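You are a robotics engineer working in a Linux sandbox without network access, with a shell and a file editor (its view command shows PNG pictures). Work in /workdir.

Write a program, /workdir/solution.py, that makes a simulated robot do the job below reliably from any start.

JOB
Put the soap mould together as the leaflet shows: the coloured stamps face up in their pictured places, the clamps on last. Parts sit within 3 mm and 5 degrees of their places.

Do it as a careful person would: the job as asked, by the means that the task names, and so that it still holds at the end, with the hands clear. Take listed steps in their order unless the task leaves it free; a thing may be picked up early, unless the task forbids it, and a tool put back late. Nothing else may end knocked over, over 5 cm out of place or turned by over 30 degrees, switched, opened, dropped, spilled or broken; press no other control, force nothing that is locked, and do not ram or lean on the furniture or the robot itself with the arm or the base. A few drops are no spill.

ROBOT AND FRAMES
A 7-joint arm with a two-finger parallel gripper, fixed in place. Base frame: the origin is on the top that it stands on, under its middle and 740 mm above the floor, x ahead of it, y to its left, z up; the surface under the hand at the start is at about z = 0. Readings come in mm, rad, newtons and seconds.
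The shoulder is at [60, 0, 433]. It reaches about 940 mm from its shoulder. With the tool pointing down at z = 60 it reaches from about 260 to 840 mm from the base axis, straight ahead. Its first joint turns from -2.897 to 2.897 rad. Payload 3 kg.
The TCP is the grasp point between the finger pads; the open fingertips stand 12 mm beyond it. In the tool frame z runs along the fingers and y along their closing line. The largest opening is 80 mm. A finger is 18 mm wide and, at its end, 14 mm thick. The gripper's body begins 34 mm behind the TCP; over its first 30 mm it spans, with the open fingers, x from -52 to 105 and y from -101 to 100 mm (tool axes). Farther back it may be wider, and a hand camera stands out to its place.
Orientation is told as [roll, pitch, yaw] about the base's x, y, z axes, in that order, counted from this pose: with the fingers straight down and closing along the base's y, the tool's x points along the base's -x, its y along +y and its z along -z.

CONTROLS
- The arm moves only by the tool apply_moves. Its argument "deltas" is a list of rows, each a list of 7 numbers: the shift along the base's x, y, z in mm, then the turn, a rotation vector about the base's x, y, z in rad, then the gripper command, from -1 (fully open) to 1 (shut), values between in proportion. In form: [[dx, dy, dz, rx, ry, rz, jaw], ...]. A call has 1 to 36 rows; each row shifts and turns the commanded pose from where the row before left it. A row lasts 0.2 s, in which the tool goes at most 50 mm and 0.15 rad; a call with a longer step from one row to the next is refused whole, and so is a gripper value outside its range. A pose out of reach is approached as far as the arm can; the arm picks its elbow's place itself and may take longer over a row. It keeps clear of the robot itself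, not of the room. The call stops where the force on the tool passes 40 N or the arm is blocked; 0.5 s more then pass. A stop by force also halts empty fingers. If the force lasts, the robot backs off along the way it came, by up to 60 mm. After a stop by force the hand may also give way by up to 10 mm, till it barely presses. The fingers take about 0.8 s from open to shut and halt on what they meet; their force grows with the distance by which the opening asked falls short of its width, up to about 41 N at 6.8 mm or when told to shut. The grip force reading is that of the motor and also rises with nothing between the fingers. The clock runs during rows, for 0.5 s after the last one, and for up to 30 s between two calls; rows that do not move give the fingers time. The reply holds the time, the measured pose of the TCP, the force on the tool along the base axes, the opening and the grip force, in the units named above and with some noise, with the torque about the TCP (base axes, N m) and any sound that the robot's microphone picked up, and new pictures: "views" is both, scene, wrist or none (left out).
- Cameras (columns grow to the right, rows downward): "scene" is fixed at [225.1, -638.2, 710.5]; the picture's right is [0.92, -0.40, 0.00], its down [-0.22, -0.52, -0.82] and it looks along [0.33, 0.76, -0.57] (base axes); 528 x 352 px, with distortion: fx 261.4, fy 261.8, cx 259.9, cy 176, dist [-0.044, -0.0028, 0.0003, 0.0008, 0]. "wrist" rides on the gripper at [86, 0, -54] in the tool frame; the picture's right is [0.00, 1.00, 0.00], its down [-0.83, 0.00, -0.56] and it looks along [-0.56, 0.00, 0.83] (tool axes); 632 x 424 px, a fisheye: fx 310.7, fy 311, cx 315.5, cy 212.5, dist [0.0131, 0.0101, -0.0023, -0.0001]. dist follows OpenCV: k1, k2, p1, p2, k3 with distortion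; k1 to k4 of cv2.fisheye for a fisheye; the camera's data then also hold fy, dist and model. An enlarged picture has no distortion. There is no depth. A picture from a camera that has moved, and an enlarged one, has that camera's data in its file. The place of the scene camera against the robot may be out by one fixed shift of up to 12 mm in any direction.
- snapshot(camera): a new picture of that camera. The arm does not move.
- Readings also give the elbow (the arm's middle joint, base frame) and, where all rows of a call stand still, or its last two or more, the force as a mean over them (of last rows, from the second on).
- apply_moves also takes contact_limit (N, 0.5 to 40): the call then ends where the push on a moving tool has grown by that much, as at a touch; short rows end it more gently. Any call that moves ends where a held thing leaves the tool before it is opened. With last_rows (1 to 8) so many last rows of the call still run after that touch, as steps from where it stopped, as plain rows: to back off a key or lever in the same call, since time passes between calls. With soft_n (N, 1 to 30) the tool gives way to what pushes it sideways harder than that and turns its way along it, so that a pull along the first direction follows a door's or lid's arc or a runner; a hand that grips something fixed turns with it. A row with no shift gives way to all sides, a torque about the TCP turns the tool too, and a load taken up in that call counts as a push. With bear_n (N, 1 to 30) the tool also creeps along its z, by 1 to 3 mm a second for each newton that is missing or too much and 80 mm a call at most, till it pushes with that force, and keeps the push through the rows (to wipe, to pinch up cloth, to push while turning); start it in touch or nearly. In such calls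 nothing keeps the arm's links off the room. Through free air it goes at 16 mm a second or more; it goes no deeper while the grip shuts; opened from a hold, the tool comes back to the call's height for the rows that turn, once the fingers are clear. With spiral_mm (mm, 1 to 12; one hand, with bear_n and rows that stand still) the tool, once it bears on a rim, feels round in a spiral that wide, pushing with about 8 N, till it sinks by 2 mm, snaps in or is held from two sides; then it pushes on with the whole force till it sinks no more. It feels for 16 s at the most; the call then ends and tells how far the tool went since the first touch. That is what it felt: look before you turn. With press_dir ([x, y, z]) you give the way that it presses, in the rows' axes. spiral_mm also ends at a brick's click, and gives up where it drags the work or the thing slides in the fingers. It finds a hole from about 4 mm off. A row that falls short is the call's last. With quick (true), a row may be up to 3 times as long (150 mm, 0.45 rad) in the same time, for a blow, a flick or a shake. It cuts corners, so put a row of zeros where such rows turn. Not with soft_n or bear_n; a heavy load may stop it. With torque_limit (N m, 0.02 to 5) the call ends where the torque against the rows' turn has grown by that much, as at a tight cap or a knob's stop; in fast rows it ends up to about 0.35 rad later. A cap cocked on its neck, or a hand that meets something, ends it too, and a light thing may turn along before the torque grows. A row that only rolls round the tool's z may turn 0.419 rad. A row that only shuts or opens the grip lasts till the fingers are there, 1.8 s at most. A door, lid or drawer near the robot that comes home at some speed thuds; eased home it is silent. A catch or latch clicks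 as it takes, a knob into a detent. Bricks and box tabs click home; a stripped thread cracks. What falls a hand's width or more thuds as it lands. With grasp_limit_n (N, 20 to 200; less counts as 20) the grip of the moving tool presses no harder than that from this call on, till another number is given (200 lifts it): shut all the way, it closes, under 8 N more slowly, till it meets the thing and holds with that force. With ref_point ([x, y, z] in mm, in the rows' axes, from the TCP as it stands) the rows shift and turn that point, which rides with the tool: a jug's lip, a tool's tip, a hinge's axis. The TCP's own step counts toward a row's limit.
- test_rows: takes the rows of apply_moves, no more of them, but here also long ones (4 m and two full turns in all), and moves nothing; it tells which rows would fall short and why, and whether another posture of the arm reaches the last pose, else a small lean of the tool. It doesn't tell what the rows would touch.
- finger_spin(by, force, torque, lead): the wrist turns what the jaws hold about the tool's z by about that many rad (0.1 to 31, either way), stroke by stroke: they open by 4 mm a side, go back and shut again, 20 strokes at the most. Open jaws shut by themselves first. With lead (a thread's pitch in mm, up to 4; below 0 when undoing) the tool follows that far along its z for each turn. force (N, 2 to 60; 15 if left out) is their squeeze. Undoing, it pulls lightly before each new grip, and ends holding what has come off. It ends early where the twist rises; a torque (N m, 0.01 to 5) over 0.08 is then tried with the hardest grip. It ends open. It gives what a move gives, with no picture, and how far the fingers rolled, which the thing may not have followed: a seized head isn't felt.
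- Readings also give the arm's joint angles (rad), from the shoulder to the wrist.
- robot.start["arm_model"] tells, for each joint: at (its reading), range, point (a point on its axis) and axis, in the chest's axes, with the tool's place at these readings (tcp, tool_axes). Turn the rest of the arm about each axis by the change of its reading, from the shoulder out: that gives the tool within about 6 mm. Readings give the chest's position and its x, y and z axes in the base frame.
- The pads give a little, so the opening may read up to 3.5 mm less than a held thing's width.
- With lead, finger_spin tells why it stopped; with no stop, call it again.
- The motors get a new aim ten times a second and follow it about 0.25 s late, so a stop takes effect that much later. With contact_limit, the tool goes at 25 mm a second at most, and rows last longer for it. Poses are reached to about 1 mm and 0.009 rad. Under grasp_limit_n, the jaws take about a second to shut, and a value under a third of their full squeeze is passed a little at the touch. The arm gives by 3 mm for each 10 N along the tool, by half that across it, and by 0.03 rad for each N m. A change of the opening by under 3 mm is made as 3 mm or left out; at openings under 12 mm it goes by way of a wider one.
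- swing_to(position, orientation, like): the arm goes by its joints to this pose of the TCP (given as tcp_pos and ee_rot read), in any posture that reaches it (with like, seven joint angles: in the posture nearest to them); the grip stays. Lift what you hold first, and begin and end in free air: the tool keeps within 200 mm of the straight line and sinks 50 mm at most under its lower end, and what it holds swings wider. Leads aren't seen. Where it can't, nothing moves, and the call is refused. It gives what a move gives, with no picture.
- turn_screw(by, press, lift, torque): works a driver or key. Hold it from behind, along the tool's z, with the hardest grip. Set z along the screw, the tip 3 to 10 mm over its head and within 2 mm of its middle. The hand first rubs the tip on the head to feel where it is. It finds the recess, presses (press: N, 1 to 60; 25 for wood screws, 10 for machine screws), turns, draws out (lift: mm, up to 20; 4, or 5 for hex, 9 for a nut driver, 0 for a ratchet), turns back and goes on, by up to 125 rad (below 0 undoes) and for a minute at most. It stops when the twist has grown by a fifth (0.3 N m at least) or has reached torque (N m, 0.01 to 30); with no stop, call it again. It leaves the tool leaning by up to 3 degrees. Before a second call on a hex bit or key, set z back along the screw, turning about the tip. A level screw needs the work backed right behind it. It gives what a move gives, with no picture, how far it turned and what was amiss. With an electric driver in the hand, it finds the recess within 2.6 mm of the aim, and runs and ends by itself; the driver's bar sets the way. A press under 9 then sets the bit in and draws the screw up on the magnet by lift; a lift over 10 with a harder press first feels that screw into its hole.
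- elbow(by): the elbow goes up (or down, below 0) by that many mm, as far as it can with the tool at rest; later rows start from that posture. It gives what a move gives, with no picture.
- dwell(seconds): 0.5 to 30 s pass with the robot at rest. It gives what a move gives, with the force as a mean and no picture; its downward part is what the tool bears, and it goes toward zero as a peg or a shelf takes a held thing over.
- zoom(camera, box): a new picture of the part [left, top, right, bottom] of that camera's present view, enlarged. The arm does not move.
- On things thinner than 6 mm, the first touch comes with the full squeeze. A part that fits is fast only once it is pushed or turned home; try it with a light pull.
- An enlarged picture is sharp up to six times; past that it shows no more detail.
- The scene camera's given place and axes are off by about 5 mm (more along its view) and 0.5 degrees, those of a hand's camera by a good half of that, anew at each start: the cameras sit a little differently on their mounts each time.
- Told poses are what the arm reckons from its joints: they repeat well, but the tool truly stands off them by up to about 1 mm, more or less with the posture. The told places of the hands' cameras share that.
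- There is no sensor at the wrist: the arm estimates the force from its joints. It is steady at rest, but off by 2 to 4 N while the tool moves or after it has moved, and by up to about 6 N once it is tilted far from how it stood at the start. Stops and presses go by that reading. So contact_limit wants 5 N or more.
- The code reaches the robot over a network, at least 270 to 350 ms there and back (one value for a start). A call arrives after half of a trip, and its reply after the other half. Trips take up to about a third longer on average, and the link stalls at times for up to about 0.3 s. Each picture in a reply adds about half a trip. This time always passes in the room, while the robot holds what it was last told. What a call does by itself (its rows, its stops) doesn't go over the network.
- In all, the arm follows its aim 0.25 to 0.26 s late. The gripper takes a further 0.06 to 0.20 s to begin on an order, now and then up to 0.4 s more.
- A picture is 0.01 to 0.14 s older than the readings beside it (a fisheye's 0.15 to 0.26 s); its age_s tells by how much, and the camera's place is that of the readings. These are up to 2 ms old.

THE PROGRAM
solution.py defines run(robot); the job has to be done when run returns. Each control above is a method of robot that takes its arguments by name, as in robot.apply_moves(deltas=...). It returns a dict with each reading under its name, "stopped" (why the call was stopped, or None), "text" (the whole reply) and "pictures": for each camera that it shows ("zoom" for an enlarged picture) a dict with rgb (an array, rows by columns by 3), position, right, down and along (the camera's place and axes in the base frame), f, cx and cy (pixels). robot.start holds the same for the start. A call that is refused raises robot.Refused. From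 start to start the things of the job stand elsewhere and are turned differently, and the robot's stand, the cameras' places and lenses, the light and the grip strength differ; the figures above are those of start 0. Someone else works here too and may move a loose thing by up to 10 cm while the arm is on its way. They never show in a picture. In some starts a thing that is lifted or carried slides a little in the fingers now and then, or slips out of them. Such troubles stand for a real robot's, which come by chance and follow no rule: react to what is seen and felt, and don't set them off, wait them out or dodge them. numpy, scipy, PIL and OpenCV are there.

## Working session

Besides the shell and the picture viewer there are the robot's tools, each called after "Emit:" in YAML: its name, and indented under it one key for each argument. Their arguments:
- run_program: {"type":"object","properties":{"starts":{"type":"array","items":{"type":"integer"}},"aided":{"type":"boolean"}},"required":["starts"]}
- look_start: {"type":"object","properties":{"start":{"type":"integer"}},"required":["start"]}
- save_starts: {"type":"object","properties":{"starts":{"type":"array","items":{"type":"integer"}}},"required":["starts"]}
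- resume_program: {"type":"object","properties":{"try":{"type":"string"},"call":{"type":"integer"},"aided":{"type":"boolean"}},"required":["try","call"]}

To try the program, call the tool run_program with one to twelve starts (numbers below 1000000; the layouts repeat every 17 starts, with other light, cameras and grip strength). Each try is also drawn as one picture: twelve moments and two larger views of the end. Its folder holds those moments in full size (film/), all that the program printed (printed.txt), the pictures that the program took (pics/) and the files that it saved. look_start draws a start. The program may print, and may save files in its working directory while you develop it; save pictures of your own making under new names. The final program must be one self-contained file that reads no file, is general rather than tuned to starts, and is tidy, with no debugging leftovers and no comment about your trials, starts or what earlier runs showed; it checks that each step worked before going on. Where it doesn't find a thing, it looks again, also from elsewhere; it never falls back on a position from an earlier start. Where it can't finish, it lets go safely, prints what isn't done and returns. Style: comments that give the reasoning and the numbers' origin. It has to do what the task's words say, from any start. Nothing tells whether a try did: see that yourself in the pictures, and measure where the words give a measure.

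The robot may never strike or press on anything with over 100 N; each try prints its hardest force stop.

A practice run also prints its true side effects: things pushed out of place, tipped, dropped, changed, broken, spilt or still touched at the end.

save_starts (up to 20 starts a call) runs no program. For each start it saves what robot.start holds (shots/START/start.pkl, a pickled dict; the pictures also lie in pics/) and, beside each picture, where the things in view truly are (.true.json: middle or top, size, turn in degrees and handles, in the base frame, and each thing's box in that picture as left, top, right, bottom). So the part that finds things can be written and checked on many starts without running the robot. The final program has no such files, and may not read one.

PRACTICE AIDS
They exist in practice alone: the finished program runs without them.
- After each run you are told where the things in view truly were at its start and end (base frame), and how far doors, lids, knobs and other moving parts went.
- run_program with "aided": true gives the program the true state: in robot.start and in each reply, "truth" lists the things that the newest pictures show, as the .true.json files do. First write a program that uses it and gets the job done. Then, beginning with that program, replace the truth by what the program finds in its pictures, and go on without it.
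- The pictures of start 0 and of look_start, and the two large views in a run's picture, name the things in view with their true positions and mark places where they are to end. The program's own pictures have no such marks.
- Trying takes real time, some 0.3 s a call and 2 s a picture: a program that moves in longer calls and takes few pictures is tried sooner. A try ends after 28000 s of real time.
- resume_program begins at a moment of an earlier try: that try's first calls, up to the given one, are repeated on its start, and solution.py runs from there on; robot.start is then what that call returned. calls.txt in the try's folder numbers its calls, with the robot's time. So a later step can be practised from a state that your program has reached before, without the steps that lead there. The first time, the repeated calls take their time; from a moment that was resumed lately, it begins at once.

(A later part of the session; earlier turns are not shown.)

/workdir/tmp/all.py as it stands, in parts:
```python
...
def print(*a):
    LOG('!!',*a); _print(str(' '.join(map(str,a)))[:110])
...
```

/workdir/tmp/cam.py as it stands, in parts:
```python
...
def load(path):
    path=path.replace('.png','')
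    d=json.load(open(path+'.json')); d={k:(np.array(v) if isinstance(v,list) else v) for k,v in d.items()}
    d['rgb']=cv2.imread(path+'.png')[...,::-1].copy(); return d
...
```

View /workdir/tmp/a.png

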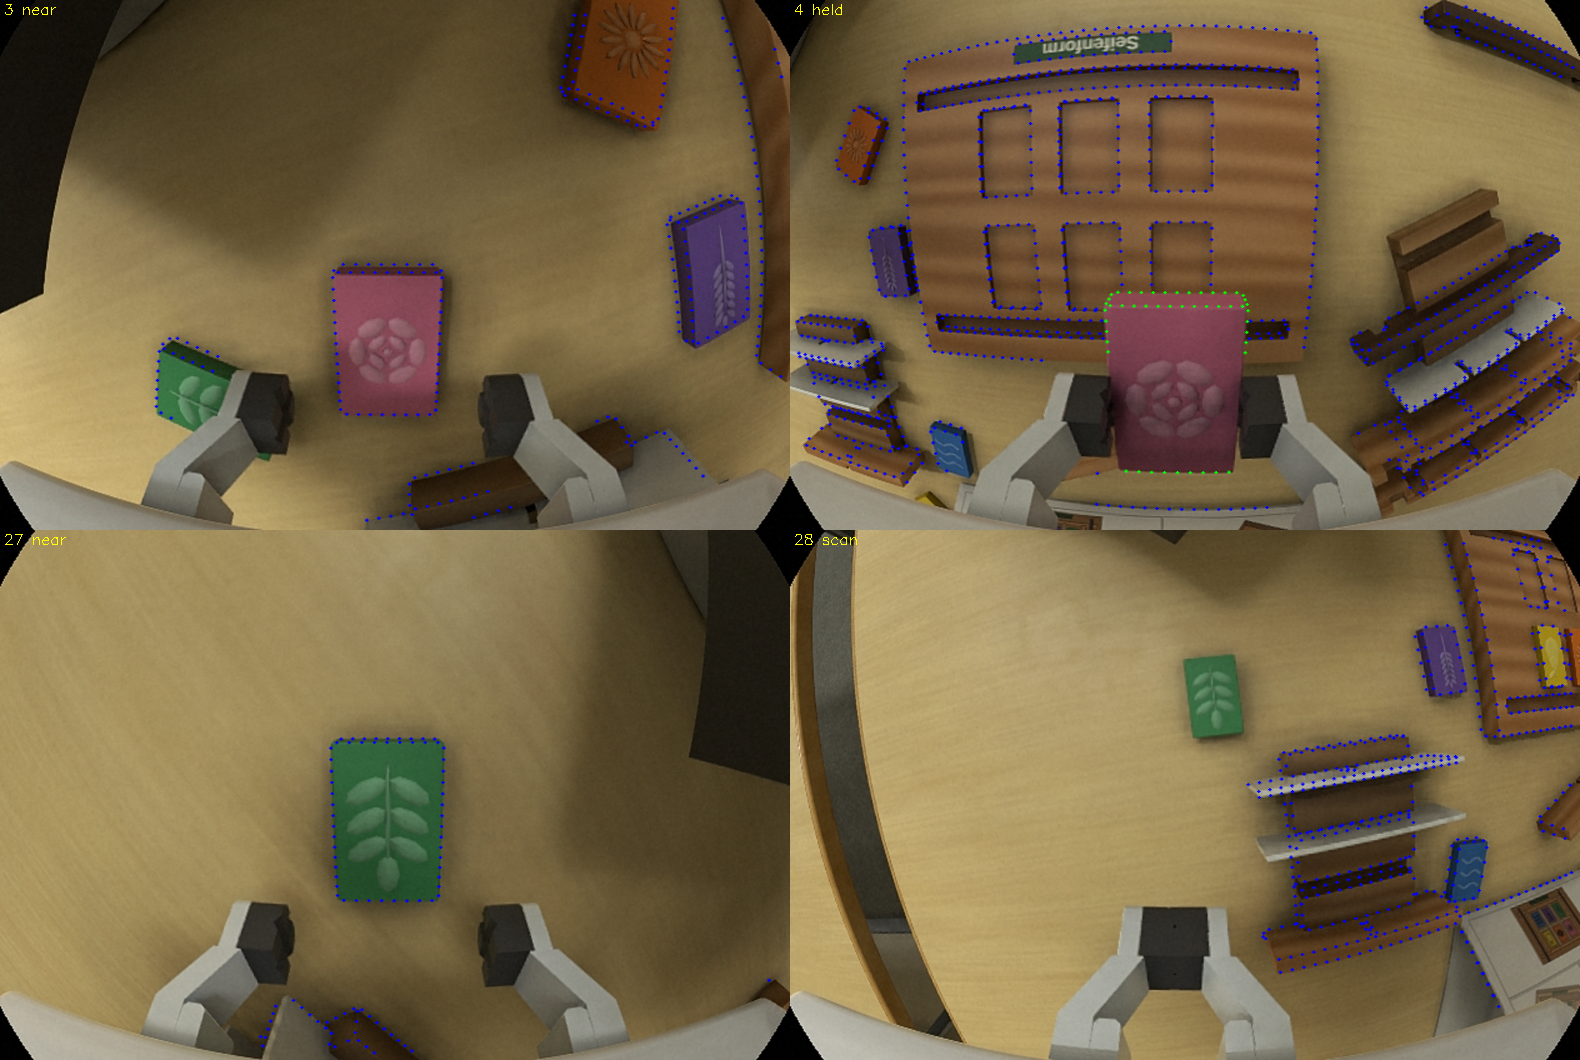

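```bash
cd /workdir; ls shots/17/pics; python - <<'E'
import json,glob
f=sorted(glob.glob('/workdir/shots/20/pics/*scene*.true.json'))[0]
d=json.load(open(f)); d=d if isinstance(d,list) else d.get('things',d)
for t in d:
    if 'end' in t['name'] or 'pink' in t['name']: print(t)
E
cat tmp/aid.py tmp/truths.py | head -60
```

```text
import pickle
np.set_printoptions(precision=2,suppress=True,linewidth=170)
def truth_things(tr):
    out=[]
    for t in tr:
        nm=t['name']; T=pose(t['centre'],turn(2,t['yaw']*DEG)); col=None
        if 'stamp' in nm: k='stamp'; col=nm.split()[0]; T[2,3]=5.5; T=T@pose((0,0,0),turn(2,90*DEG))
        elif 'base' in nm: k='base'
        elif 'rest' in nm: k='long rest' if t['size'][1]>200 else 'short rest'
        elif 'leaflet' in nm:
            k='leaflet'; T=pose(list(t['centre'][:2])+[0],T[:3,:3])@pose((0,-96.5,0))@LEAFLET_LEAN
        elif nm in('long divider','short divider'): k=nm
        else: k=nm.split()[-1]
        if k not in SHAPES: continue
        if t.get('tilt',0)>45 and k!='stamp': T=T@pose((0,0,0),turn(0,90*DEG))
        if not any(o.kind==k and np.linalg.norm(o.pose[:3,3]-T[:3,3])<8 for o in out): out.append(Thing(k,T,col))
    return out
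def draw(view,probes,k=1):
    im=cv2.resize(view.rgb,None,fx=k,fy=k,interpolation=cv2.INTER_CUBIC)
    for p in probes:
        if p.view is view:
            for q,a in zip(view.project(apply(p.thing.pose,p.points)),p.agreed):
                cv2.circle(im,tuple(int(round(((x+.5)*k-.5)*8)) for x in q),8,(0,255,0) if a>.25 else (255,0,0),-1,cv2.LINE_AA,3)
    return im[...,::-1]
def TW(a,b): return twist_between(a,b)*[1,1,1,57.3,57.3,57.3]
def layout_of(robot):
    c=[t['centre'] for t in robot.start['truth']]
    return max(TRUTHS,key=lambda k:sum(min(np.linalg.norm(np.subtract(t['centre'],x)) for t in TRUTHS[k])<3 for x in c))
def aided_start(robot,layout):
    w=Worker(robot); a=w.arm
    tr=TRUTHS[layout]
    w.room.things=truth_things(tr); base=w.room.all('base')[0]
    a.move(shifted(a.pose,[0,0,max(0,380-a.pose[2,3])]))
    vs=[w.look_at(apply(base.pose,corners_of(base.shape)*.7),290,(tw,)) for tw in (-90,0,90,180)]
    w.camera.table=table_colour(vs)
    print('cal',calibrate(base,vs,w.room.without(base)),TW(np.eye(4),w.camera.offset),base.pose[:3,3])
    return w,base
TRUTHS={0: [{'name': 'pink soap stamp', 'centre': [484.0, 113.0, 6.0], 'size': [36.0, 56.0, 11.0], 'yaw': 141.0, 'tilt': 0}, {'name': 'orange soap stamp', 'centre': [264.0, 9.0, 6.0], 'size': [36.0, 56.0, 11.0], 'yaw': 97.0, 'tilt': 0}, {'name': 'yellow soap stamp', 'centre': [331.0, -27.0, 6.0], 'size': [36.0, 56.0, 11.0], 'yaw': -4.0, 'tilt': 0}, {'name': 'green soap stamp', 'centre': [196.0, -200.0, 6.0], 'size': [36.0, 56.0, 11.0], 'yaw': -67.0, 'tilt': 0}, {'name': 'purple soap stamp', 'centre': [671.0, -72.0, 6.0], 'size': [36.0, 56.0, 11.0], 'yaw': 134.0, 'tilt': 0}, {'name': 'blue soap stamp', 'centre': [378.0, -266.0, 6.0], 'size': [36.0, 56.0, 11.0], 'yaw': -57.0, 'tilt': 0}, {'name': 'dark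 mould clamp', 'centre': [183.0, 459.0, 14.0], 'size': [208.0, 12.0, 28.0], 'yaw': 78.0, 'tilt': 0}, {'name': 'dark mould clamp', 'centre': [526.0, 484.0, 14.0], 'size': [208.0, 12.0, 28.0], 'yaw': 86.0, 'tilt': 0}, {'name': 'long divider', 'centre': [372.0, 534.0, 29.0], 'size': [172.0, 4.0, 46.0], 'yaw': -82.0, 'tilt': 0}, {'name': 'mould side', 'centre': [419.0, 540.0, 33.0], 'size': [254.0, 12.0, 54.0], 'yaw': -82.0, 'tilt': 0}, {'name': 'mould side', 'centre': [467.0, 547.0, 33.0], 'size': [254.0, 12.0, 54.0], 'yaw': 98.0, 'tilt': 0}, {'name': 'short divider', 'centre': [395.0, -93.0, 29.0], 'size': [156.0, 4.0, 46.0], 'yaw': -101.0, 'tilt': 0}, {'name': 'short divider', 'centre': [436.0, -100.0, 29.0], 'size': [156.0, 4.0, 46.0], 'yaw': -101.0, 'tilt': 0}, {'name': 'mould end', 'centre': [478.0, -108.0, 29.0], 'size': [158.0, 12.0, 46.0], 'yaw': -101.0, 'tilt': 0}, {'name': 'mould end', 'centre': [519.0, -116.0, 29.0], 'size': [158.0, 12.0, 46.0], 'yaw': -101.0, 'tilt': 0}, {'name': 'soap mould base', 'centre': [285.0, 200.0, 12.0], 'size': [280.0, 217.0, 24.0], 'yaw': -90.0, 'tilt': 0}, {'name': 'slotted rest', 'centre': [457.0, -104.0, 10.0], 'size': [100.0, 162.0, 20.0], 'yaw': -101.0, 'tilt': 0}, {'name': 'leaflet', 'centre': [653.0, 230.0, 133.0], 'size': [420.0, 193.0, 265.0], 'yaw': -90.0, 'tilt': 0}, {'name': 'slotted rest', 'centre': [372.0, 534.0, 10.0], 'size': [100.0, 228.0, 20.0], 'yaw': -82.0, 'tilt': 0}], 1: [{'name': 'pink soap stamp', 'centre': [335.0, 84.0, 6.0], 'size': [36.0, 56.0, 11.0], 'yaw': 74.0, 'tilt': 0}, {'name': 'orange soap stamp', 'centre': [303.0, 143.0, 6.0], 'size': [36.0, 56.0, 11.0], 'yaw': -88.0, 'tilt': 0}, {'name': 'yellow soap stamp', 'centre': [357.0, 209.0, 6.0], 'size': [36.0, 56.0, 11.0], 'yaw': -176.0, 'tilt': 0}, {'name':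 'green soap stamp', 'centre': [455.0, -45.0, 6.0], 'size': [36.0, 56.0, 11.0], 'yaw': 92.0, 'tilt': 0}, {'name': 'purple soap stamp', 'centre': [582.0, 17.0, 6.0], 'size': [36.0, 56.0, 11.0], 'yaw': 147.0, 'tilt': 0}, {'name': 'blue soap stamp', 'centre': [221.0, -32.0, 6.0], 'size': [36.0, 56.0, 11.0], 'yaw': 38.0, 'tilt': 0}, {'name': 'dark mould clamp', 'centre': [102.0, 721.0, 14.0], 'size': [208.0, 12.0, 28.0], 'yaw': -113.0, 'tilt': 0}, {'name': 'dark mould clamp', 'centre': [324.0, 717.0, 20.0], 'size': [208.0, 12.0, 28.0], 'yaw': -83.0, 'tilt': 0}, {'name': 'long divider', 'centre': [371.0, 724.0, 29.0], 'size': [172.0, 4.0, 46.0], 'yaw': -83.0, 'tilt': 0}, {'name': 'mould side', 'centre': [419.0, 730.0, 33.0], 'size': [254.0, 12.0, 54.0], 'yaw': -83.0, 'tilt': 0}, {'name': 'mould side', 'centre': [467.0, 736.0, 33.0], 'size': [254.0, 12.0, 54.0], 'yaw': 97.0, 'tilt': 0}, {'name': 'short divider', 'centre': [416.0, 127.0, 29.0], 'size': [156.0, 4.0, 46.0], 'yaw': -93.0, 'tilt': 0}, {'name': 'short divider', 'centre': [458.0, 125.0, 29.0], 'size': [156.0, 4.0, 46.0], 'yaw': -93.0, 'tilt': 0}, {'name': 'mould end', 'centre': [477.0, 330.0, 23.0], 'size': [158.0, 12.0, 46.0], 'yaw': 117.0, 'tilt': 0}, {'name': 'mould end', 'centre': [661.0, 84.0, 23.0], 'size': [158.0, 12.0, 46.0], 'yaw': -104.0, 'tilt': 0}, {'name': 'soap mould base', 'centre': [285.0, 400.0, 12.0], 'size': [280.0, 217.0, 24.0], 'yaw': -90.0, 'tilt': 0}, {'name': 'slotted rest', 'centre': [479.0, 124.0, 10.0], 'size': [100.0, 162.0, 20.0], 'yaw': -93.0, 'tilt': 0}, {'name': 'amber pipette bottle', 'centre': [328.0, -720.0, 39.0], 'size': [33.0, 33.0, 78.0], 'yaw': -90.0, 'tilt': 0}, {'name': 'leaflet', 'centre': [644.0, 433.0, 133.0], 'size': [420.0, 193.0, 265.0], 'yaw': -88.0, 'tilt': 0}], 2: [{'name':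 'pink soap stamp', 'centre': [544.0, -110.0, 6.0], 'size': [36.0, 56.0, 11.0], 'yaw': 136.0, 'tilt': 0}, {'name': 'orange soap stamp', 'centre': [213.0, 45.0, 6.0], 'size': [36.0, 56.0, 11.0], 'yaw': -164.0, 'tilt': 0}, {'name': 'yellow soap stamp', 'centre': [251.0, -49.0, 6.0], 'size': [36.0, 56.0, 11.0], 'yaw': -2.0, 'tilt': 0}, {'name': 'green soap stamp', 'centre': [280.0, -192.0, 6.0], 'size': [36.0, 56.0, 11.0], 'yaw': 48.0, 'tilt': 0}, {'name': 'purple soap stamp', 'centre': [259.0, -367.0, 6.0], 'size': [36.0, 56.0, 11.0], 'yaw': -166.0, 'tilt': 0}, {'name': 'blue soap stamp', 'centre': [197.0, -147.0, 6.0], 'size': [36.0, 56.0, 11.0], 'yaw': -147.0, 'tilt': 0}, {'name': 'dark mould clamp', 'centre': [648.0, 232.0, 20.0], 'size': [208.0, 12.0, 28.0], 'yaw': -144.0, 'tilt': 0}, {'name': 'dark mould clamp', 'centre': [676.0, 193.0, 20.0], 'size': [208.0, 12.0, 28.0], 'yaw': -144.0, 'tilt': 0}, {'name': 'long divider', 'centre': [705.0, 155.0, 29.0], 'size': [172.0, 4.0, 46.0], 'yaw': -144.0, 'tilt': 0}, {'name': 'mould side', 'centre': [733.0, 116.0, 33.0], 'size': [254.0, 12.0, 54.0], 'yaw': -144.0, 'tilt': 0}, {'name': 'mould side', 'centre': [762.0, 78.0, 33.0], 'size': [254.0, 12.0, 54.0], 'yaw': 36.0, 'tilt': 0}, {'name': 'short divider', 'centre': [329.0, -237.0, 29.0], 'size': [156.0, 4.0, 46.0], 'yaw': -135.0, 'tilt': 0}, {'name': 'short divider', 'centre': [359.0, -267.0, 29.0], 'size': [156.0, 4.0, 46.0], 'yaw': -135.0, 'tilt': 0}, {'name': 'mould end', 'centre': [398.0, -154.0, 23.0], 'size': [158.0, 12.0, 46.0], 'yaw': -41.0, 'tilt': 0}, {'name': 'mould end', 'centre': [472.0, -436.0, 23.0], 'size': [158.0, 12.0, 46.0], 'yaw': -31.0, 'tilt': 0}, {'name': 'soap mould base', 'centre': [449.0, 46.0, 12.0], 'size': [280.0, 217.0, 24.0], 'yaw': -135.0, 'tilt':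 0}, {'name': 'slotted rest', 'centre': [373.0, -281.0, 10.0], 'size': [100.0, 162.0, 20.0], 'yaw': -135.0, 'tilt': 0}, {'name': 'leaflet', 'centre': [728.0, -172.0, 133.0], 'size': [420.0, 193.0, 265.0], 'yaw': -137.0, 'tilt': 0}, {'name': 'slotted rest', 'centre': [705.0, 155.0, 10.0], 'size': [100.0, 228.0, 20.0], 'yaw': -144.0, 'tilt': 0}], 3: [{'name': 'pink soap stamp', 'centre': [257.0, -184.0, 6.0], 'size': [36.0, 56.0, 11.0], 'yaw': -4.0, 'tilt': 0}, {'name': 'orange soap stamp', 'centre': [175.0, 43.0, 6.0], 'size': [36.0, 56.0, 11.0], 'yaw': 176.0, 'tilt': 0}, {'name': 'yellow soap stamp', 'centre': [177.0, -99.0, 6.0], 'size': [36.0, 56.0, 11.0], 'yaw': 85.0, 'tilt': 0}, {'name': 'green soap stamp', 'centre': [371.0, -175.0, 6.0], 'size': [36.0, 56.0, 11.0], 'yaw': -42.0, 'tilt': 0}, {'name': 'purple soap stamp', 'centre': [581.0, 15.0, 6.0], 'size': [36.0, 56.0, 11.0], 'yaw': 99.0, 'tilt': 0}, {'name': 'blue soap stamp', 'centre': [270.0, -64.0, 6.0], 'size': [36.0, 56.0, 11.0], 'yaw': -78.0, 'tilt': 0}, {'name': 'dark mould clamp', 'centre': [-6.0, 369.0, 14.0], 'size': [208.0, 12.0, 28.0], 'yaw': -1.0, 'tilt': 0}, {'name': 'dark mould clamp', 'centre': [248.0, 567.0, 20.0], 'size': [208.0, 12.0, 28.0], 'yaw': -90.0, 'tilt': 0}, {'name': 'long divider', 'centre': [296.0, 567.0, 29.0], 'size': [172.0, 4.0, 46.0], 'yaw': -90.0, 'tilt': 0}, {'name': 'mould side', 'centre': [344.0, 566.0, 33.0], 'size': [254.0, 12.0, 54.0], 'yaw': -90.0, 'tilt': 0}, {'name': 'mould side', 'centre': [392.0, 566.0, 33.0], 'size': [254.0, 12.0, 54.0], 'yaw': 90.0, 'tilt': 0}, {'name': 'short divider', 'centre': [350.0, -35.0, 29.0], 'size': [156.0, 4.0, 46.0], 'yaw': -90.0, 'tilt': 0}, {'name': 'short divider', 'centre': [392.0, -35.0, 29.0], 'size': [156.0, 4.0, 46.0], 'yaw': -90.0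, 'tilt': 0}, {'name': 'mould end', 'centre': [454.0, 236.0, 23.0], 'size': [158.0, 12.0, 46.0], 'yaw': -69.0, 'tilt': 0}, {'name': 'mould end', 'centre': [549.0, -125.0, 6.0], 'size': [158.0, 12.0, 46.0], 'yaw': -2.0, 'tilt': 90}, {'name': 'soap mould base', 'centre': [235.0, 250.0, 12.0], 'size': [280.0, 217.0, 24.0], 'yaw': -90.0, 'tilt': 0}, {'name': 'leaflet', 'centre': [605.0, 326.0, 133.0], 'size': [420.0, 193.0, 265.0], 'yaw': -90.0, 'tilt': 0}, {'name': 'slotted rest', 'centre': [413.0, -35.0, 10.0], 'size': [100.0, 162.0, 20.0], 'yaw': -90.0, 'tilt': 0}, {'name': 'slotted rest', 'centre': [296.0, 567.0, 10.0], 'size': [100.0, 228.0, 20.0], 'yaw': -90.0, 'tilt': 0}], 4: [{'name': 'pink soap stamp', 'centre': [458.0, 260.0, 6.0], 'size': [36.0, 56.0, 11.0], 'yaw': 46.0, 'tilt': 0}, {'name': 'orange soap stamp', 'centre': [464.0, 468.0, 6.0], 'size': [36.0, 56.0, 11.0], 'yaw': -120.0, 'tilt': 0}, {'name': 'yellow soap stamp', 'centre': [362.0, -15.0, 6.0], 'size': [36.0, 56.0, 11.0], 'yaw': -82.0, 'tilt': 0}, {'name': 'green soap stamp', 'centre': [207.0, 156.0, 6.0], 'size': [36.0, 56.0, 11.0], 'yaw': -95.0, 'tilt': 0}, {'name': 'purple soap stamp', 'centre': [292.0, 157.0, 6.0], 'size': [36.0, 56.0, 11.0], 'yaw': 55.0, 'tilt': 0}, {'name': 'blue soap stamp', 'centre': [199.0, 96.0, 6.0], 'size': [36.0, 56.0, 11.0], 'yaw': -94.0, 'tilt': 0}, {'name': 'dark mould clamp', 'centre': [216.0, 766.0, 14.0], 'size': [208.0, 12.0, 28.0], 'yaw': 109.0, 'tilt': 0}, {'name': 'dark mould clamp', 'centre': [350.0, 690.0, 20.0], 'size': [208.0, 12.0, 28.0], 'yaw': -87.0, 'tilt': 0}, {'name': 'long divider', 'centre': [398.0, 692.0, 29.0], 'size': [172.0, 4.0, 46.0], 'yaw': -87.0, 'tilt': 0}, {'name': 'mould side', 'centre': [446.0, 695.0, 33.0], 'size': [254.0, 12.0, 54.0], 'yaw':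 -87.0, 'tilt': 0}, {'name': 'mould side', 'centre': [494.0, 697.0, 33.0], 'size': [254.0, 12.0, 54.0], 'yaw': 93.0, 'tilt': 0}, {'name': 'short divider', 'centre': [374.0, 113.0, 29.0], 'size': [156.0, 4.0, 46.0], 'yaw': -86.0, 'tilt': 0}, {'name': 'short divider', 'centre': [416.0, 116.0, 29.0], 'size': [156.0, 4.0, 46.0], 'yaw': -86.0, 'tilt': 0}, {'name': 'mould end', 'centre': [632.0, 33.0, 23.0], 'size': [158.0, 12.0, 46.0], 'yaw': 95.0, 'tilt': 0}, {'name': 'mould end', 'centre': [500.0, 122.0, 29.0], 'size': [158.0, 12.0, 46.0], 'yaw': -86.0, 'tilt': 0}, {'name': 'soap mould base', 'centre': [285.0, 400.0, 12.0], 'size': [280.0, 217.0, 24.0], 'yaw': -90.0, 'tilt': 0}, {'name': 'slotted rest', 'centre': [437.0, 118.0, 10.0], 'size': [100.0, 162.0, 20.0], 'yaw': -86.0, 'tilt': 0}, {'name': 'amber pipette bottle', 'centre': [328.0, -720.0, 39.0], 'size': [33.0, 33.0, 78.0], 'yaw': -90.0, 'tilt': 0}, {'name': 'leaflet', 'centre': [634.0, 403.0, 133.0], 'size': [420.0, 193.0, 265.0], 'yaw': -93.0, 'tilt': 0}], 5: [{'name': 'pink soap stamp', 'centre': [265.0, -424.0, 6.0], 'size': [36.0, 56.0, 11.0], 'yaw': 17.0, 'tilt': 0}, {'name': 'orange soap stamp', 'centre': [238.0, -209.0, 6.0], 'size': [36.0, 56.0, 11.0], 'yaw': 148.0, 'tilt': 0}, {'name': 'yellow soap stamp', 'centre': [173.0, -264.0, 6.0], 'size': [36.0, 56.0, 11.0], 'yaw': -128.0, 'tilt': 0}, {'name': 'green soap stamp', 'centre': [19.0, -277.0, 6.0], 'size': [36.0, 56.0, 11.0], 'yaw': -66.0, 'tilt': 0}, {'name': 'purple soap stamp', 'centre': [199.0, -74.0, 6.0], 'size': [36.0, 56.0, 11.0], 'yaw': -129.0, 'tilt': 0}, {'name': 'blue soap stamp', 'centre': [158.0, -132.0, 6.0], 'size': [36.0, 56.0, 11.0], 'yaw': -112.0, 'tilt': 0}, {'name': 'dark mould clamp', 'centre': [467.0, 374.0, 14.0], 'size': [208.0,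 12.0, 28.0], 'yaw': 94.0, 'tilt': 0}, {'name': 'dark mould clamp', 'centre': [527.0, -164.0, 14.0], 'size': [208.0, 12.0, 28.0], 'yaw': -118.0, 'tilt': 0}, {'name': 'long divider', 'centre': [666.0, 191.0, 29.0], 'size': [172.0, 4.0, 46.0], 'yaw': -108.0, 'tilt': 0}, {'name': 'mould side', 'centre': [712.0, 176.0, 33.0], 'size': [254.0, 12.0, 54.0], 'yaw': -108.0, 'tilt': 0}, {'name': 'mould side', 'centre': [757.0, 162.0, 33.0], 'size': [254.0, 12.0, 54.0], 'yaw': 72.0, 'tilt': 0}, {'name': 'short divider', 'centre': [294.0, -272.0, 29.0], 'size': [156.0, 4.0, 46.0], 'yaw': -135.0, 'tilt': 0}, {'name': 'short divider', 'centre': [323.0, -302.0, 29.0], 'size': [156.0, 4.0, 46.0], 'yaw': -135.0, 'tilt': 0}, {'name': 'mould end', 'centre': [353.0, -332.0, 29.0], 'size': [158.0, 12.0, 46.0], 'yaw': -135.0, 'tilt': 0}, {'name': 'mould end', 'centre': [465.0, -466.0, 23.0], 'size': [158.0, 12.0, 46.0], 'yaw': -155.0, 'tilt': 0}, {'name': 'soap mould base', 'centre': [413.0, 11.0, 12.0], 'size': [280.0, 217.0, 24.0], 'yaw': -135.0, 'tilt': 0}, {'name': 'slotted rest', 'centre': [338.0, -317.0, 10.0], 'size': [100.0, 162.0, 20.0], 'yaw': -135.0, 'tilt': 0}, {'name': 'leaflet', 'centre': [683.0, -238.0, 133.0], 'size': [420.0, 193.0, 265.0], 'yaw': -131.0, 'tilt': 0}, {'name': 'slotted rest', 'centre': [666.0, 191.0, 10.0], 'size': [100.0, 228.0, 20.0], 'yaw': -108.< truncated 8352 characters > 'size': [420.0, 193.0, 265.0], 'yaw': -136.0, 'tilt': 0}], 10: [{'name': 'pink soap stamp', 'centre': [320.0, -188.0, 6.0], 'size': [36.0, 56.0, 11.0], 'yaw': -108.0, 'tilt': 0}, {'name': 'orange soap stamp', 'centre': [198.0, -108.0, 6.0], 'size': [36.0, 56.0, 11.0], 'yaw': -82.0, 'tilt': 0}, {'name': 'yellow soap stamp', 'centre': [500.0, -347.0, 6.0], 'size': [36.0, 56.0, 11.0], 'yaw':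 164.0, 'tilt': 0}, {'name': 'green soap stamp', 'centre': [110.0, -261.0, 6.0], 'size': [36.0, 56.0, 11.0], 'yaw': -54.0, 'tilt': 0}, {'name': 'purple soap stamp', 'centre': [440.0, 223.0, 6.0], 'size': [36.0, 56.0, 11.0], 'yaw': 76.0, 'tilt': 0}, {'name': 'blue soap stamp', 'centre': [213.0, -222.0, 6.0], 'size': [36.0, 56.0, 11.0], 'yaw': -86.0, 'tilt': 0}, {'name': 'dark mould clamp', 'centre': [123.0, 445.0, 14.0], 'size': [208.0, 12.0, 28.0], 'yaw': -87.0, 'tilt': 0}, {'name': 'dark mould clamp', 'centre': [509.0, 267.0, 14.0], 'size': [208.0, 12.0, 28.0], 'yaw': 95.0, 'tilt': 0}, {'name': 'long divider', 'centre': [353.0, 441.0, 29.0], 'size': [172.0, 4.0, 46.0], 'yaw': -84.0, 'tilt': 0}, {'name': 'mould side', 'centre': [401.0, 446.0, 33.0], 'size': [254.0, 12.0, 54.0], 'yaw': -84.0, 'tilt': 0}, {'name': 'mould side', 'centre': [448.0, 452.0, 33.0], 'size': [254.0, 12.0, 54.0], 'yaw': 96.0, 'tilt': 0}, {'name': 'short divider', 'centre': [406.0, -182.0, 29.0], 'size': [156.0, 4.0, 46.0], 'yaw': -90.0, 'tilt': 0}, {'name': 'short divider', 'centre': [448.0, -182.0, 29.0], 'size': [156.0, 4.0, 46.0], 'yaw': -90.0, 'tilt': 0}, {'name': 'mould end', 'centre': [314.0, -399.0, 23.0], 'size': [158.0, 12.0, 46.0], 'yaw': 143.0, 'tilt': 0}, {'name': 'mould end', 'centre': [472.0, 18.0, 23.0], 'size': [158.0, 12.0, 46.0], 'yaw': -62.0, 'tilt': 0}, {'name': 'soap mould base', 'centre': [285.0, 100.0, 12.0], 'size': [280.0, 217.0, 24.0], 'yaw': -90.0, 'tilt': 0}, {'name': 'leaflet', 'centre': [653.0, 131.0, 133.0], 'size': [420.0, 193.0, 265.0], 'yaw': -90.0, 'tilt': 0}, {'name': 'slotted rest', 'centre': [469.0, -182.0, 10.0], 'size': [100.0, 162.0, 20.0], 'yaw': -90.0, 'tilt': 0}, {'name': 'slotted rest', 'centre': [353.0, 441.0, 10.0], 'size': [100.0, 228.0, 20.0], 'yaw':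 -84.0, 'tilt': 0}], 11: [{'name': 'pink soap stamp', 'centre': [485.0, 54.0, 6.0], 'size': [36.0, 56.0, 11.0], 'yaw': 113.0, 'tilt': 0}, {'name': 'orange soap stamp', 'centre': [295.0, -251.0, 6.0], 'size': [36.0, 56.0, 11.0], 'yaw': 169.0, 'tilt': 0}, {'name': 'yellow soap stamp', 'centre': [631.0, -50.0, 6.0], 'size': [36.0, 56.0, 11.0], 'yaw': 84.0, 'tilt': 0}, {'name': 'green soap stamp', 'centre': [219.0, -191.0, 6.0], 'size': [36.0, 56.0, 11.0], 'yaw': -73.0, 'tilt': 0}, {'name': 'purple soap stamp', 'centre': [267.0, -24.0, 6.0], 'size': [36.0, 56.0, 11.0], 'yaw': -57.0, 'tilt': 0}, {'name': 'blue soap stamp', 'centre': [454.0, -224.0, 6.0], 'size': [36.0, 56.0, 11.0], 'yaw': -138.0, 'tilt': 0}, {'name': 'dark mould clamp', 'centre': [184.0, 524.0, 14.0], 'size': [208.0, 12.0, 28.0], 'yaw': 64.0, 'tilt': 0}, {'name': 'dark mould clamp', 'centre': [351.0, 526.0, 20.0], 'size': [208.0, 12.0, 28.0], 'yaw': -77.0, 'tilt': 0}, {'name': 'long divider', 'centre': [398.0, 537.0, 29.0], 'size': [172.0, 4.0, 46.0], 'yaw': -77.0, 'tilt': 0}, {'name': 'mould side', 'centre': [444.0, 548.0, 33.0], 'size': [254.0, 12.0, 54.0], 'yaw': -77.0, 'tilt': 0}, {'name': 'mould side', 'centre': [491.0, 559.0, 33.0], 'size': [254.0, 12.0, 54.0], 'yaw': 103.0, 'tilt': 0}, {'name': 'short divider', 'centre': [412.0, -91.0, 29.0], 'size': [156.0, 4.0, 46.0], 'yaw': -89.0, 'tilt': 0}, {'name': 'short divider', 'centre': [454.0, -91.0, 29.0], 'size': [156.0, 4.0, 46.0], 'yaw': -89.0, 'tilt': 0}, {'name': 'mould end', 'centre': [496.0, -91.0, 29.0], 'size': [158.0, 12.0, 46.0], 'yaw': -89.0, 'tilt': 0}, {'name': 'mould end', 'centre': [538.0, -90.0, 29.0], 'size': [158.0, 12.0, 46.0], 'yaw': -89.0, 'tilt': 0}, {'name': 'soap mould base', 'centre': [284.0, 200.0, 12.0], 'size': [280.0, 217.0, 24.0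], 'yaw': -90.0, 'tilt': 0}, {'name': 'slotted rest', 'centre': [475.0, -91.0, 10.0], 'size': [100.0, 162.0, 20.0], 'yaw': -89.0, 'tilt': 0}, {'name': 'leaflet', 'centre': [645.0, 239.0, 133.0], 'size': [420.0, 193.0, 265.0], 'yaw': -90.0, 'tilt': 0}, {'name': 'slotted rest', 'centre': [398.0, 537.0, 10.0], 'size': [100.0, 228.0, 20.0], 'yaw': -77.0, 'tilt': 0}], 12: [{'name': 'pink soap stamp', 'centre': [324.0, -33.0, 6.0], 'size': [36.0, 56.0, 11.0], 'yaw': 42.0, 'tilt': 0}, {'name': 'orange soap stamp', 'centre': [168.0, -215.0, 6.0], 'size': [36.0, 56.0, 11.0], 'yaw': -57.0, 'tilt': 0}, {'name': 'yellow soap stamp', 'centre': [433.0, -421.0, 6.0], 'size': [36.0, 56.0, 11.0], 'yaw': 117.0, 'tilt': 0}, {'name': 'green soap stamp', 'centre': [310.0, -368.0, 6.0], 'size': [36.0, 56.0, 11.0], 'yaw': 12.0, 'tilt': 0}, {'name': 'purple soap stamp', 'centre': [571.0, -81.0, 6.0], 'size': [36.0, 56.0, 11.0], 'yaw': -63.0, 'tilt': 0}, {'name': 'blue soap stamp', 'centre': [228.0, 49.0, 6.0], 'size': [36.0, 56.0, 11.0], 'yaw': -135.0, 'tilt': 0}, {'name': 'dark mould clamp', 'centre': [747.0, 401.0, 20.0], 'size': [208.0, 12.0, 28.0], 'yaw': 43.0, 'tilt': 3}, {'name': 'dark mould clamp', 'centre': [739.0, 329.0, 20.0], 'size': [208.0, 12.0, 28.0], 'yaw': -138.0, 'tilt': 0}, {'name': 'long divider', 'centre': [772.0, 293.0, 29.0], 'size': [172.0, 4.0, 46.0], 'yaw': -138.0, 'tilt': 0}, {'name': 'mould side', 'centre': [804.0, 258.0, 33.0], 'size': [254.0, 12.0, 54.0], 'yaw': -138.0, 'tilt': 0}, {'name': 'mould side', 'centre': [836.0, 222.0, 33.0], 'size': [254.0, 12.0, 54.0], 'yaw': 42.0, 'tilt': 0}, {'name': 'short divider', 'centre': [376.0, -184.0, 29.0], 'size': [156.0, 4.0, 46.0], 'yaw': -147.0, 'tilt': 0}, {'name': 'short divider', 'centre': [398.0, -219.0, 29.0], 'size':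 [156.0, 4.0, 46.0], 'yaw': -147.0, 'tilt': 0}, {'name': 'mould end', 'centre': [421.0, -254.0, 29.0], 'size': [158.0, 12.0, 46.0], 'yaw': -147.0, 'tilt': 0}, {'name': 'mould end', 'centre': [444.0, -290.0, 29.0], 'size': [158.0, 12.0, 46.0], 'yaw': -147.0, 'tilt': 0}, {'name': 'soap mould base', 'centre': [484.0, 82.0, 12.0], 'size': [280.0, 217.0, 24.0], 'yaw': -135.0, 'tilt': 0}, {'name': 'slotted rest', 'centre': [410.0, -237.0, 10.0], 'size': [100.0, 162.0, 20.0], 'yaw': -147.0, 'tilt': 0}, {'name': 'leaflet', 'centre': [774.0, -129.0, 133.0], 'size': [420.0, 193.0, 265.0], 'yaw': -130.0, 'tilt': 0}], 13: [{'name': 'pink soap stamp', 'centre': [261.0, -51.0, 6.0], 'size': [36.0, 56.0, 11.0], 'yaw': 9.0, 'tilt': 0}, {'name': 'orange soap stamp', 'centre': [358.0, -139.0, 6.0], 'size': [36.0, 56.0, 11.0], 'yaw': -129.0, 'tilt': 0}, {'name': 'yellow soap stamp', 'centre': [495.0, -344.0, 6.0], 'size': [36.0, 56.0, 11.0], 'yaw': 38.0, 'tilt': 0}, {'name': 'green soap stamp', 'centre': [97.0, -300.0, 6.0], 'size': [36.0, 56.0, 11.0], 'yaw': 79.0, 'tilt': 0}, {'name': 'purple soap stamp', 'centre': [388.0, -334.0, 6.0], 'size': [36.0, 56.0, 11.0], 'yaw': -55.0, 'tilt': 0}, {'name': 'blue soap stamp', 'centre': [113.0, -197.0, 6.0], 'size': [36.0, 56.0, 11.0], 'yaw': 14.0, 'tilt': 0}, {'name': 'dark mould clamp', 'centre': [696.0, 100.0, 14.0], 'size': [208.0, 12.0, 28.0], 'yaw': -65.0, 'tilt': 0}, {'name': 'dark mould clamp', 'centre': [750.0, -337.0, 14.0], 'size': [208.0, 12.0, 28.0], 'yaw': -170.0, 'tilt': 0}, {'name': 'long divider', 'centre': [903.0, -147.0, 29.0], 'size': [172.0, 4.0, 46.0], 'yaw': 165.0, 'tilt': 0}, {'name': 'mould side', 'centre': [890.0, -194.0, 33.0], 'size': [254.0, 12.0, 54.0], 'yaw': 165.0, 'tilt': 0}, {'name': 'mould side', 'centre': [877.0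, -240.0, 33.0], 'size': [254.0, 12.0, 54.0], 'yaw': -15.0, 'tilt': 0}, {'name': 'short divider', 'centre': [252.0, -243.0, 29.0], 'size': [156.0, 4.0, 46.0], 'yaw': 178.0, 'tilt': 0}, {'name': 'short divider', 'centre': [250.0, -285.0, 29.0], 'size': [156.0, 4.0, 46.0], 'yaw': 178.0, 'tilt': 0}, {'name': 'mould end', 'centre': [249.0, -327.0, 29.0], 'size': [158.0, 12.0, 46.0], 'yaw': 178.0, 'tilt': 0}, {'name': 'mould end', 'centre': [208.0, -494.0, 23.0], 'size': [158.0, 12.0, 46.0], 'yaw': -137.0, 'tilt': 0}, {'name': 'soap mould base', 'centre': [550.0, -135.0, 12.0], 'size': [280.0, 217.0, 24.0], 'yaw': 180.0, 'tilt': 0}, {'name': 'slotted rest', 'centre': [249.0, -306.0, 10.0], 'size': [100.0, 162.0, 20.0], 'yaw': 178.0, 'tilt': 0}, {'name': 'leaflet', 'centre': [553.0, -498.0, 133.0], 'size': [420.0, 193.0, 265.0], 'yaw': -178.0, 'tilt': 0}], 14: [{'name': 'pink soap stamp', 'centre': [332.0, -37.0, 6.0], 'size': [36.0, 56.0, 11.0], 'yaw': -177.0, 'tilt': 0}, {'name': 'orange soap stamp', 'centre': [264.0, 11.0, 6.0], 'size': [36.0, 56.0, 11.0], 'yaw': -103.0, 'tilt': 0}, {'name': 'yellow soap stamp', 'centre': [396.0, -196.0, 6.0], 'size': [36.0, 56.0, 11.0], 'yaw': -150.0, 'tilt': 0}, {'name': 'green soap stamp', 'centre': [289.0, -171.0, 6.0], 'size': [36.0, 56.0, 11.0], 'yaw': -104.0, 'tilt': 0}, {'name': 'purple soap stamp', 'centre': [461.0, 111.0, 6.0], 'size': [36.0, 56.0, 11.0], 'yaw': 79.0, 'tilt': 0}, {'name': 'blue soap stamp', 'centre': [450.0, 289.0, 6.0], 'size': [36.0, 56.0, 11.0], 'yaw': -87.0, 'tilt': 0}, {'name': 'dark mould clamp', 'centre': [87.0, 396.0, 14.0], 'size': [208.0, 12.0, 28.0], 'yaw': 63.0, 'tilt': 0}, {'name': 'dark mould clamp', 'centre': [290.0, 572.0, 20.0], 'size': [208.0, 12.0, 28.0], 'yaw': -101.0, 'tilt': 3}, {'name': 'long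 divider', 'centre': [374.0, 502.0, 29.0], 'size': [172.0, 4.0, 46.0], 'yaw': -101.0, 'tilt': 0}, {'name': 'mould side', 'centre': [421.0, 493.0, 33.0], 'size': [254.0, 12.0, 54.0], 'yaw': -101.0, 'tilt': 0}, {'name': 'mould side', 'centre': [468.0, 483.0, 33.0], 'size': [254.0, 12.0, 54.0], 'yaw': 79.0, 'tilt': 0}, {'name': 'short divider', 'centre': [410.0, -60.0, 29.0], 'size': [156.0, 4.0, 46.0], 'yaw': -94.0, 'tilt': 0}, {'name': 'short divider', 'centre': [452.0, -63.0, 29.0], 'size': [156.0, 4.0, 46.0], 'yaw': -94.0, 'tilt': 0}, {'name': 'mould end', 'centre': [494.0, -66.0, 29.0], 'size': [158.0, 12.0, 46.0], 'yaw': -94.0, 'tilt': 0}, {'name': 'mould end', 'centre': [614.0, -174.0, 23.0], 'size': [158.0, 12.0, 46.0], 'yaw': -169.0, 'tilt': 0}, {'name': 'soap mould base', 'centre': [285.0, 200.0, 12.0], 'size': [280.0, 217.0, 24.0], 'yaw': -90.0, 'tilt': 0}, {'name': 'slotted rest', 'centre': [473.0, -65.0, 10.0], 'size': [100.0, 162.0, 20.0], 'yaw': -94.0, 'tilt': 0}, {'name': 'leaflet', 'centre': [643.0, 291.0, 133.0], 'size': [420.0, 193.0, 265.0], 'yaw': -95.0, 'tilt': 0}, {'name': 'slotted rest', 'centre': [374.0, 502.0, 10.0], 'size': [100.0, 228.0, 20.0], 'yaw': -101.0, 'tilt': 0}], 15: [{'name': 'pink soap stamp', 'centre': [487.0, -234.0, 6.0], 'size': [36.0, 56.0, 11.0], 'yaw': -176.0, 'tilt': 0}, {'name': 'orange soap stamp', 'centre': [183.0, -43.0, 6.0], 'size': [36.0, 56.0, 11.0], 'yaw': -120.0, 'tilt': 0}, {'name': 'yellow soap stamp', 'centre': [217.0, -142.0, 6.0], 'size': [36.0, 56.0, 11.0], 'yaw': -91.0, 'tilt': 0}, {'name': 'green soap stamp', 'centre': [152.0, -221.0, 6.0], 'size': [36.0, 56.0, 11.0], 'yaw': -122.0, 'tilt': 0}, {'name': 'purple soap stamp', 'centre': [345.0, -215.0, 6.0], 'size': [36.0, 56.0, 11.0], 'yaw': 161.0, 'tilt': 0}, {'name':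 'blue soap stamp', 'centre': [318.0, -77.0, 6.0], 'size': [36.0, 56.0, 11.0], 'yaw': -68.0, 'tilt': 0}, {'name': 'dark mould clamp', 'centre': [168.0, 394.0, 14.0], 'size': [208.0, 12.0, 28.0], 'yaw': -165.0, 'tilt': 0}, {'name': 'dark mould clamp', 'centre': [496.0, 537.0, 14.0], 'size': [208.0, 12.0, 28.0], 'yaw': 101.0, 'tilt': 0}, {'name': 'long divider', 'centre': [313.0, 552.0, 29.0], 'size': [172.0, 4.0, 46.0], 'yaw': -105.0, 'tilt': 0}, {'name': 'mould side', 'centre': [360.0, 540.0, 33.0], 'size': [254.0, 12.0, 54.0], 'yaw': -105.0, 'tilt': 0}, {'name': 'mould side', 'centre': [406.0, 528.0, 33.0], 'size': [254.0, 12.0, 54.0], 'yaw': 75.0, 'tilt': 0}, {'name': 'short divider', 'centre': [411.0, -61.0, 29.0], 'size': [156.0, 4.0, 46.0], 'yaw': -92.0, 'tilt': 0}, {'name': 'short divider', 'centre': [453.0, -63.0, 29.0], 'size': [156.0, 4.0, 46.0], 'yaw': -92.0, 'tilt': 0}, {'name': 'mould end', 'centre': [438.0, 176.0, 23.0], 'size': [158.0, 12.0, 46.0], 'yaw': -84.0, 'tilt': 0}, {'name': 'mould end', 'centre': [506.0, 135.0, 23.0], 'size': [158.0, 12.0, 46.0], 'yaw': -97.0, 'tilt': 0}, {'name': 'soap mould base', 'centre': [285.0, 200.0, 12.0], 'size': [280.0, 217.0, 24.0], 'yaw': -90.0, 'tilt': 0}, {'name': 'slotted rest', 'centre': [474.0, -64.0, 10.0], 'size': [100.0, 162.0, 20.0], 'yaw': -92.0, 'tilt': 0}, {'name': 'leaflet', 'centre': [657.0, 233.0, 133.0], 'size': [420.0, 193.0, 265.0], 'yaw': -93.0, 'tilt': 0}, {'name': 'slotted rest', 'centre': [313.0, 552.0, 10.0], 'size': [100.0, 228.0, 20.0], 'yaw': -105.0, 'tilt': 0}], 16: [{'name': 'pink soap stamp', 'centre': [256.0, -15.0, 6.0], 'size': [36.0, 56.0, 11.0], 'yaw': -97.0, 'tilt': 0}, {'name': 'orange soap stamp', 'centre': [165.0, 66.0, 6.0], 'size': [36.0, 56.0, 11.0], 'yaw': -80.0, 'tilt': 0}, {'name':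 'yellow soap stamp', 'centre': [455.0, 178.0, 6.0], 'size': [36.0, 56.0, 11.0], 'yaw': 114.0, 'tilt': 0}, {'name': 'green soap stamp', 'centre': [260.0, -182.0, 6.0], 'size': [36.0, 56.0, 11.0], 'yaw': -95.0, 'tilt': 0}, {'name': 'purple soap stamp', 'centre': [474.0, 305.0, 6.0], 'size': [36.0, 56.0, 11.0], 'yaw': -161.0, 'tilt': 0}, {'name': 'blue soap stamp', 'centre': [326.0, 42.0, 6.0], 'size': [36.0, 56.0, 11.0], 'yaw': -96.0, 'tilt': 0}, {'name': 'dark mould clamp', 'centre': [268.0, 614.0, 20.0], 'size': [208.0, 12.0, 28.0], 'yaw': -81.0, 'tilt': 0}, {'name': 'dark mould clamp', 'centre': [315.0, 622.0, 20.0], 'size': [208.0, 12.0, 28.0], 'yaw': -81.0, 'tilt': 0}, {'name': 'long divider', 'centre': [362.0, 629.0, 29.0], 'size': [172.0, 4.0, 46.0], 'yaw': -81.0, 'tilt': 0}, {'name': 'mould side', 'centre': [410.0, 637.0, 33.0], 'size': [254.0, 12.0, 54.0], 'yaw': -81.0, 'tilt': 0}, {'name': 'mould side', 'centre': [457.0, 645.0, 33.0], 'size': [254.0, 12.0, 54.0], 'yaw': 99.0, 'tilt': 0}, {'name': 'short divider', 'centre': [400.0, 15.0, 29.0], 'size': [156.0, 4.0, 46.0], 'yaw': -90.0, 'tilt': 0}, {'name': 'short divider', 'centre': [442.0, 15.0, 29.0], 'size': [156.0, 4.0, 46.0], 'yaw': -90.0, 'tilt': 0}, {'name': 'mould end', 'centre': [484.0, 15.0, 29.0], 'size': [158.0, 12.0, 46.0], 'yaw': -90.0, 'tilt': 0}, {'name': 'mould end', 'centre': [645.0, 13.0, 23.0], 'size': [158.0, 12.0, 46.0], 'yaw': 50.0, 'tilt': 0}, {'name': 'soap mould base', 'centre': [284.0, 300.0, 12.0], 'size': [280.0, 217.0, 24.0], 'yaw': -90.0, 'tilt': 0}, {'name': 'slotted rest', 'centre': [463.0, 15.0, 10.0], 'size': [100.0, 162.0, 20.0], 'yaw': -90.0, 'tilt': 0}, {'name': 'leaflet', 'centre': [662.0, 320.0, 133.0], 'size': [420.0, 193.0, 265.0], 'yaw': -90.0, 'tilt': 0}, {'name': 'slotted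 rest', 'centre': [362.0, 629.0, 10.0], 'size': [100.0, 228.0, 20.0], 'yaw': -81.0, 'tilt': 0}]}ls: cannot access 'shots/17/pics': No such file or directory
Traceback (most recent call last):
  File "<stdin>", line 2, in <module>
IndexError: list index out of range
```

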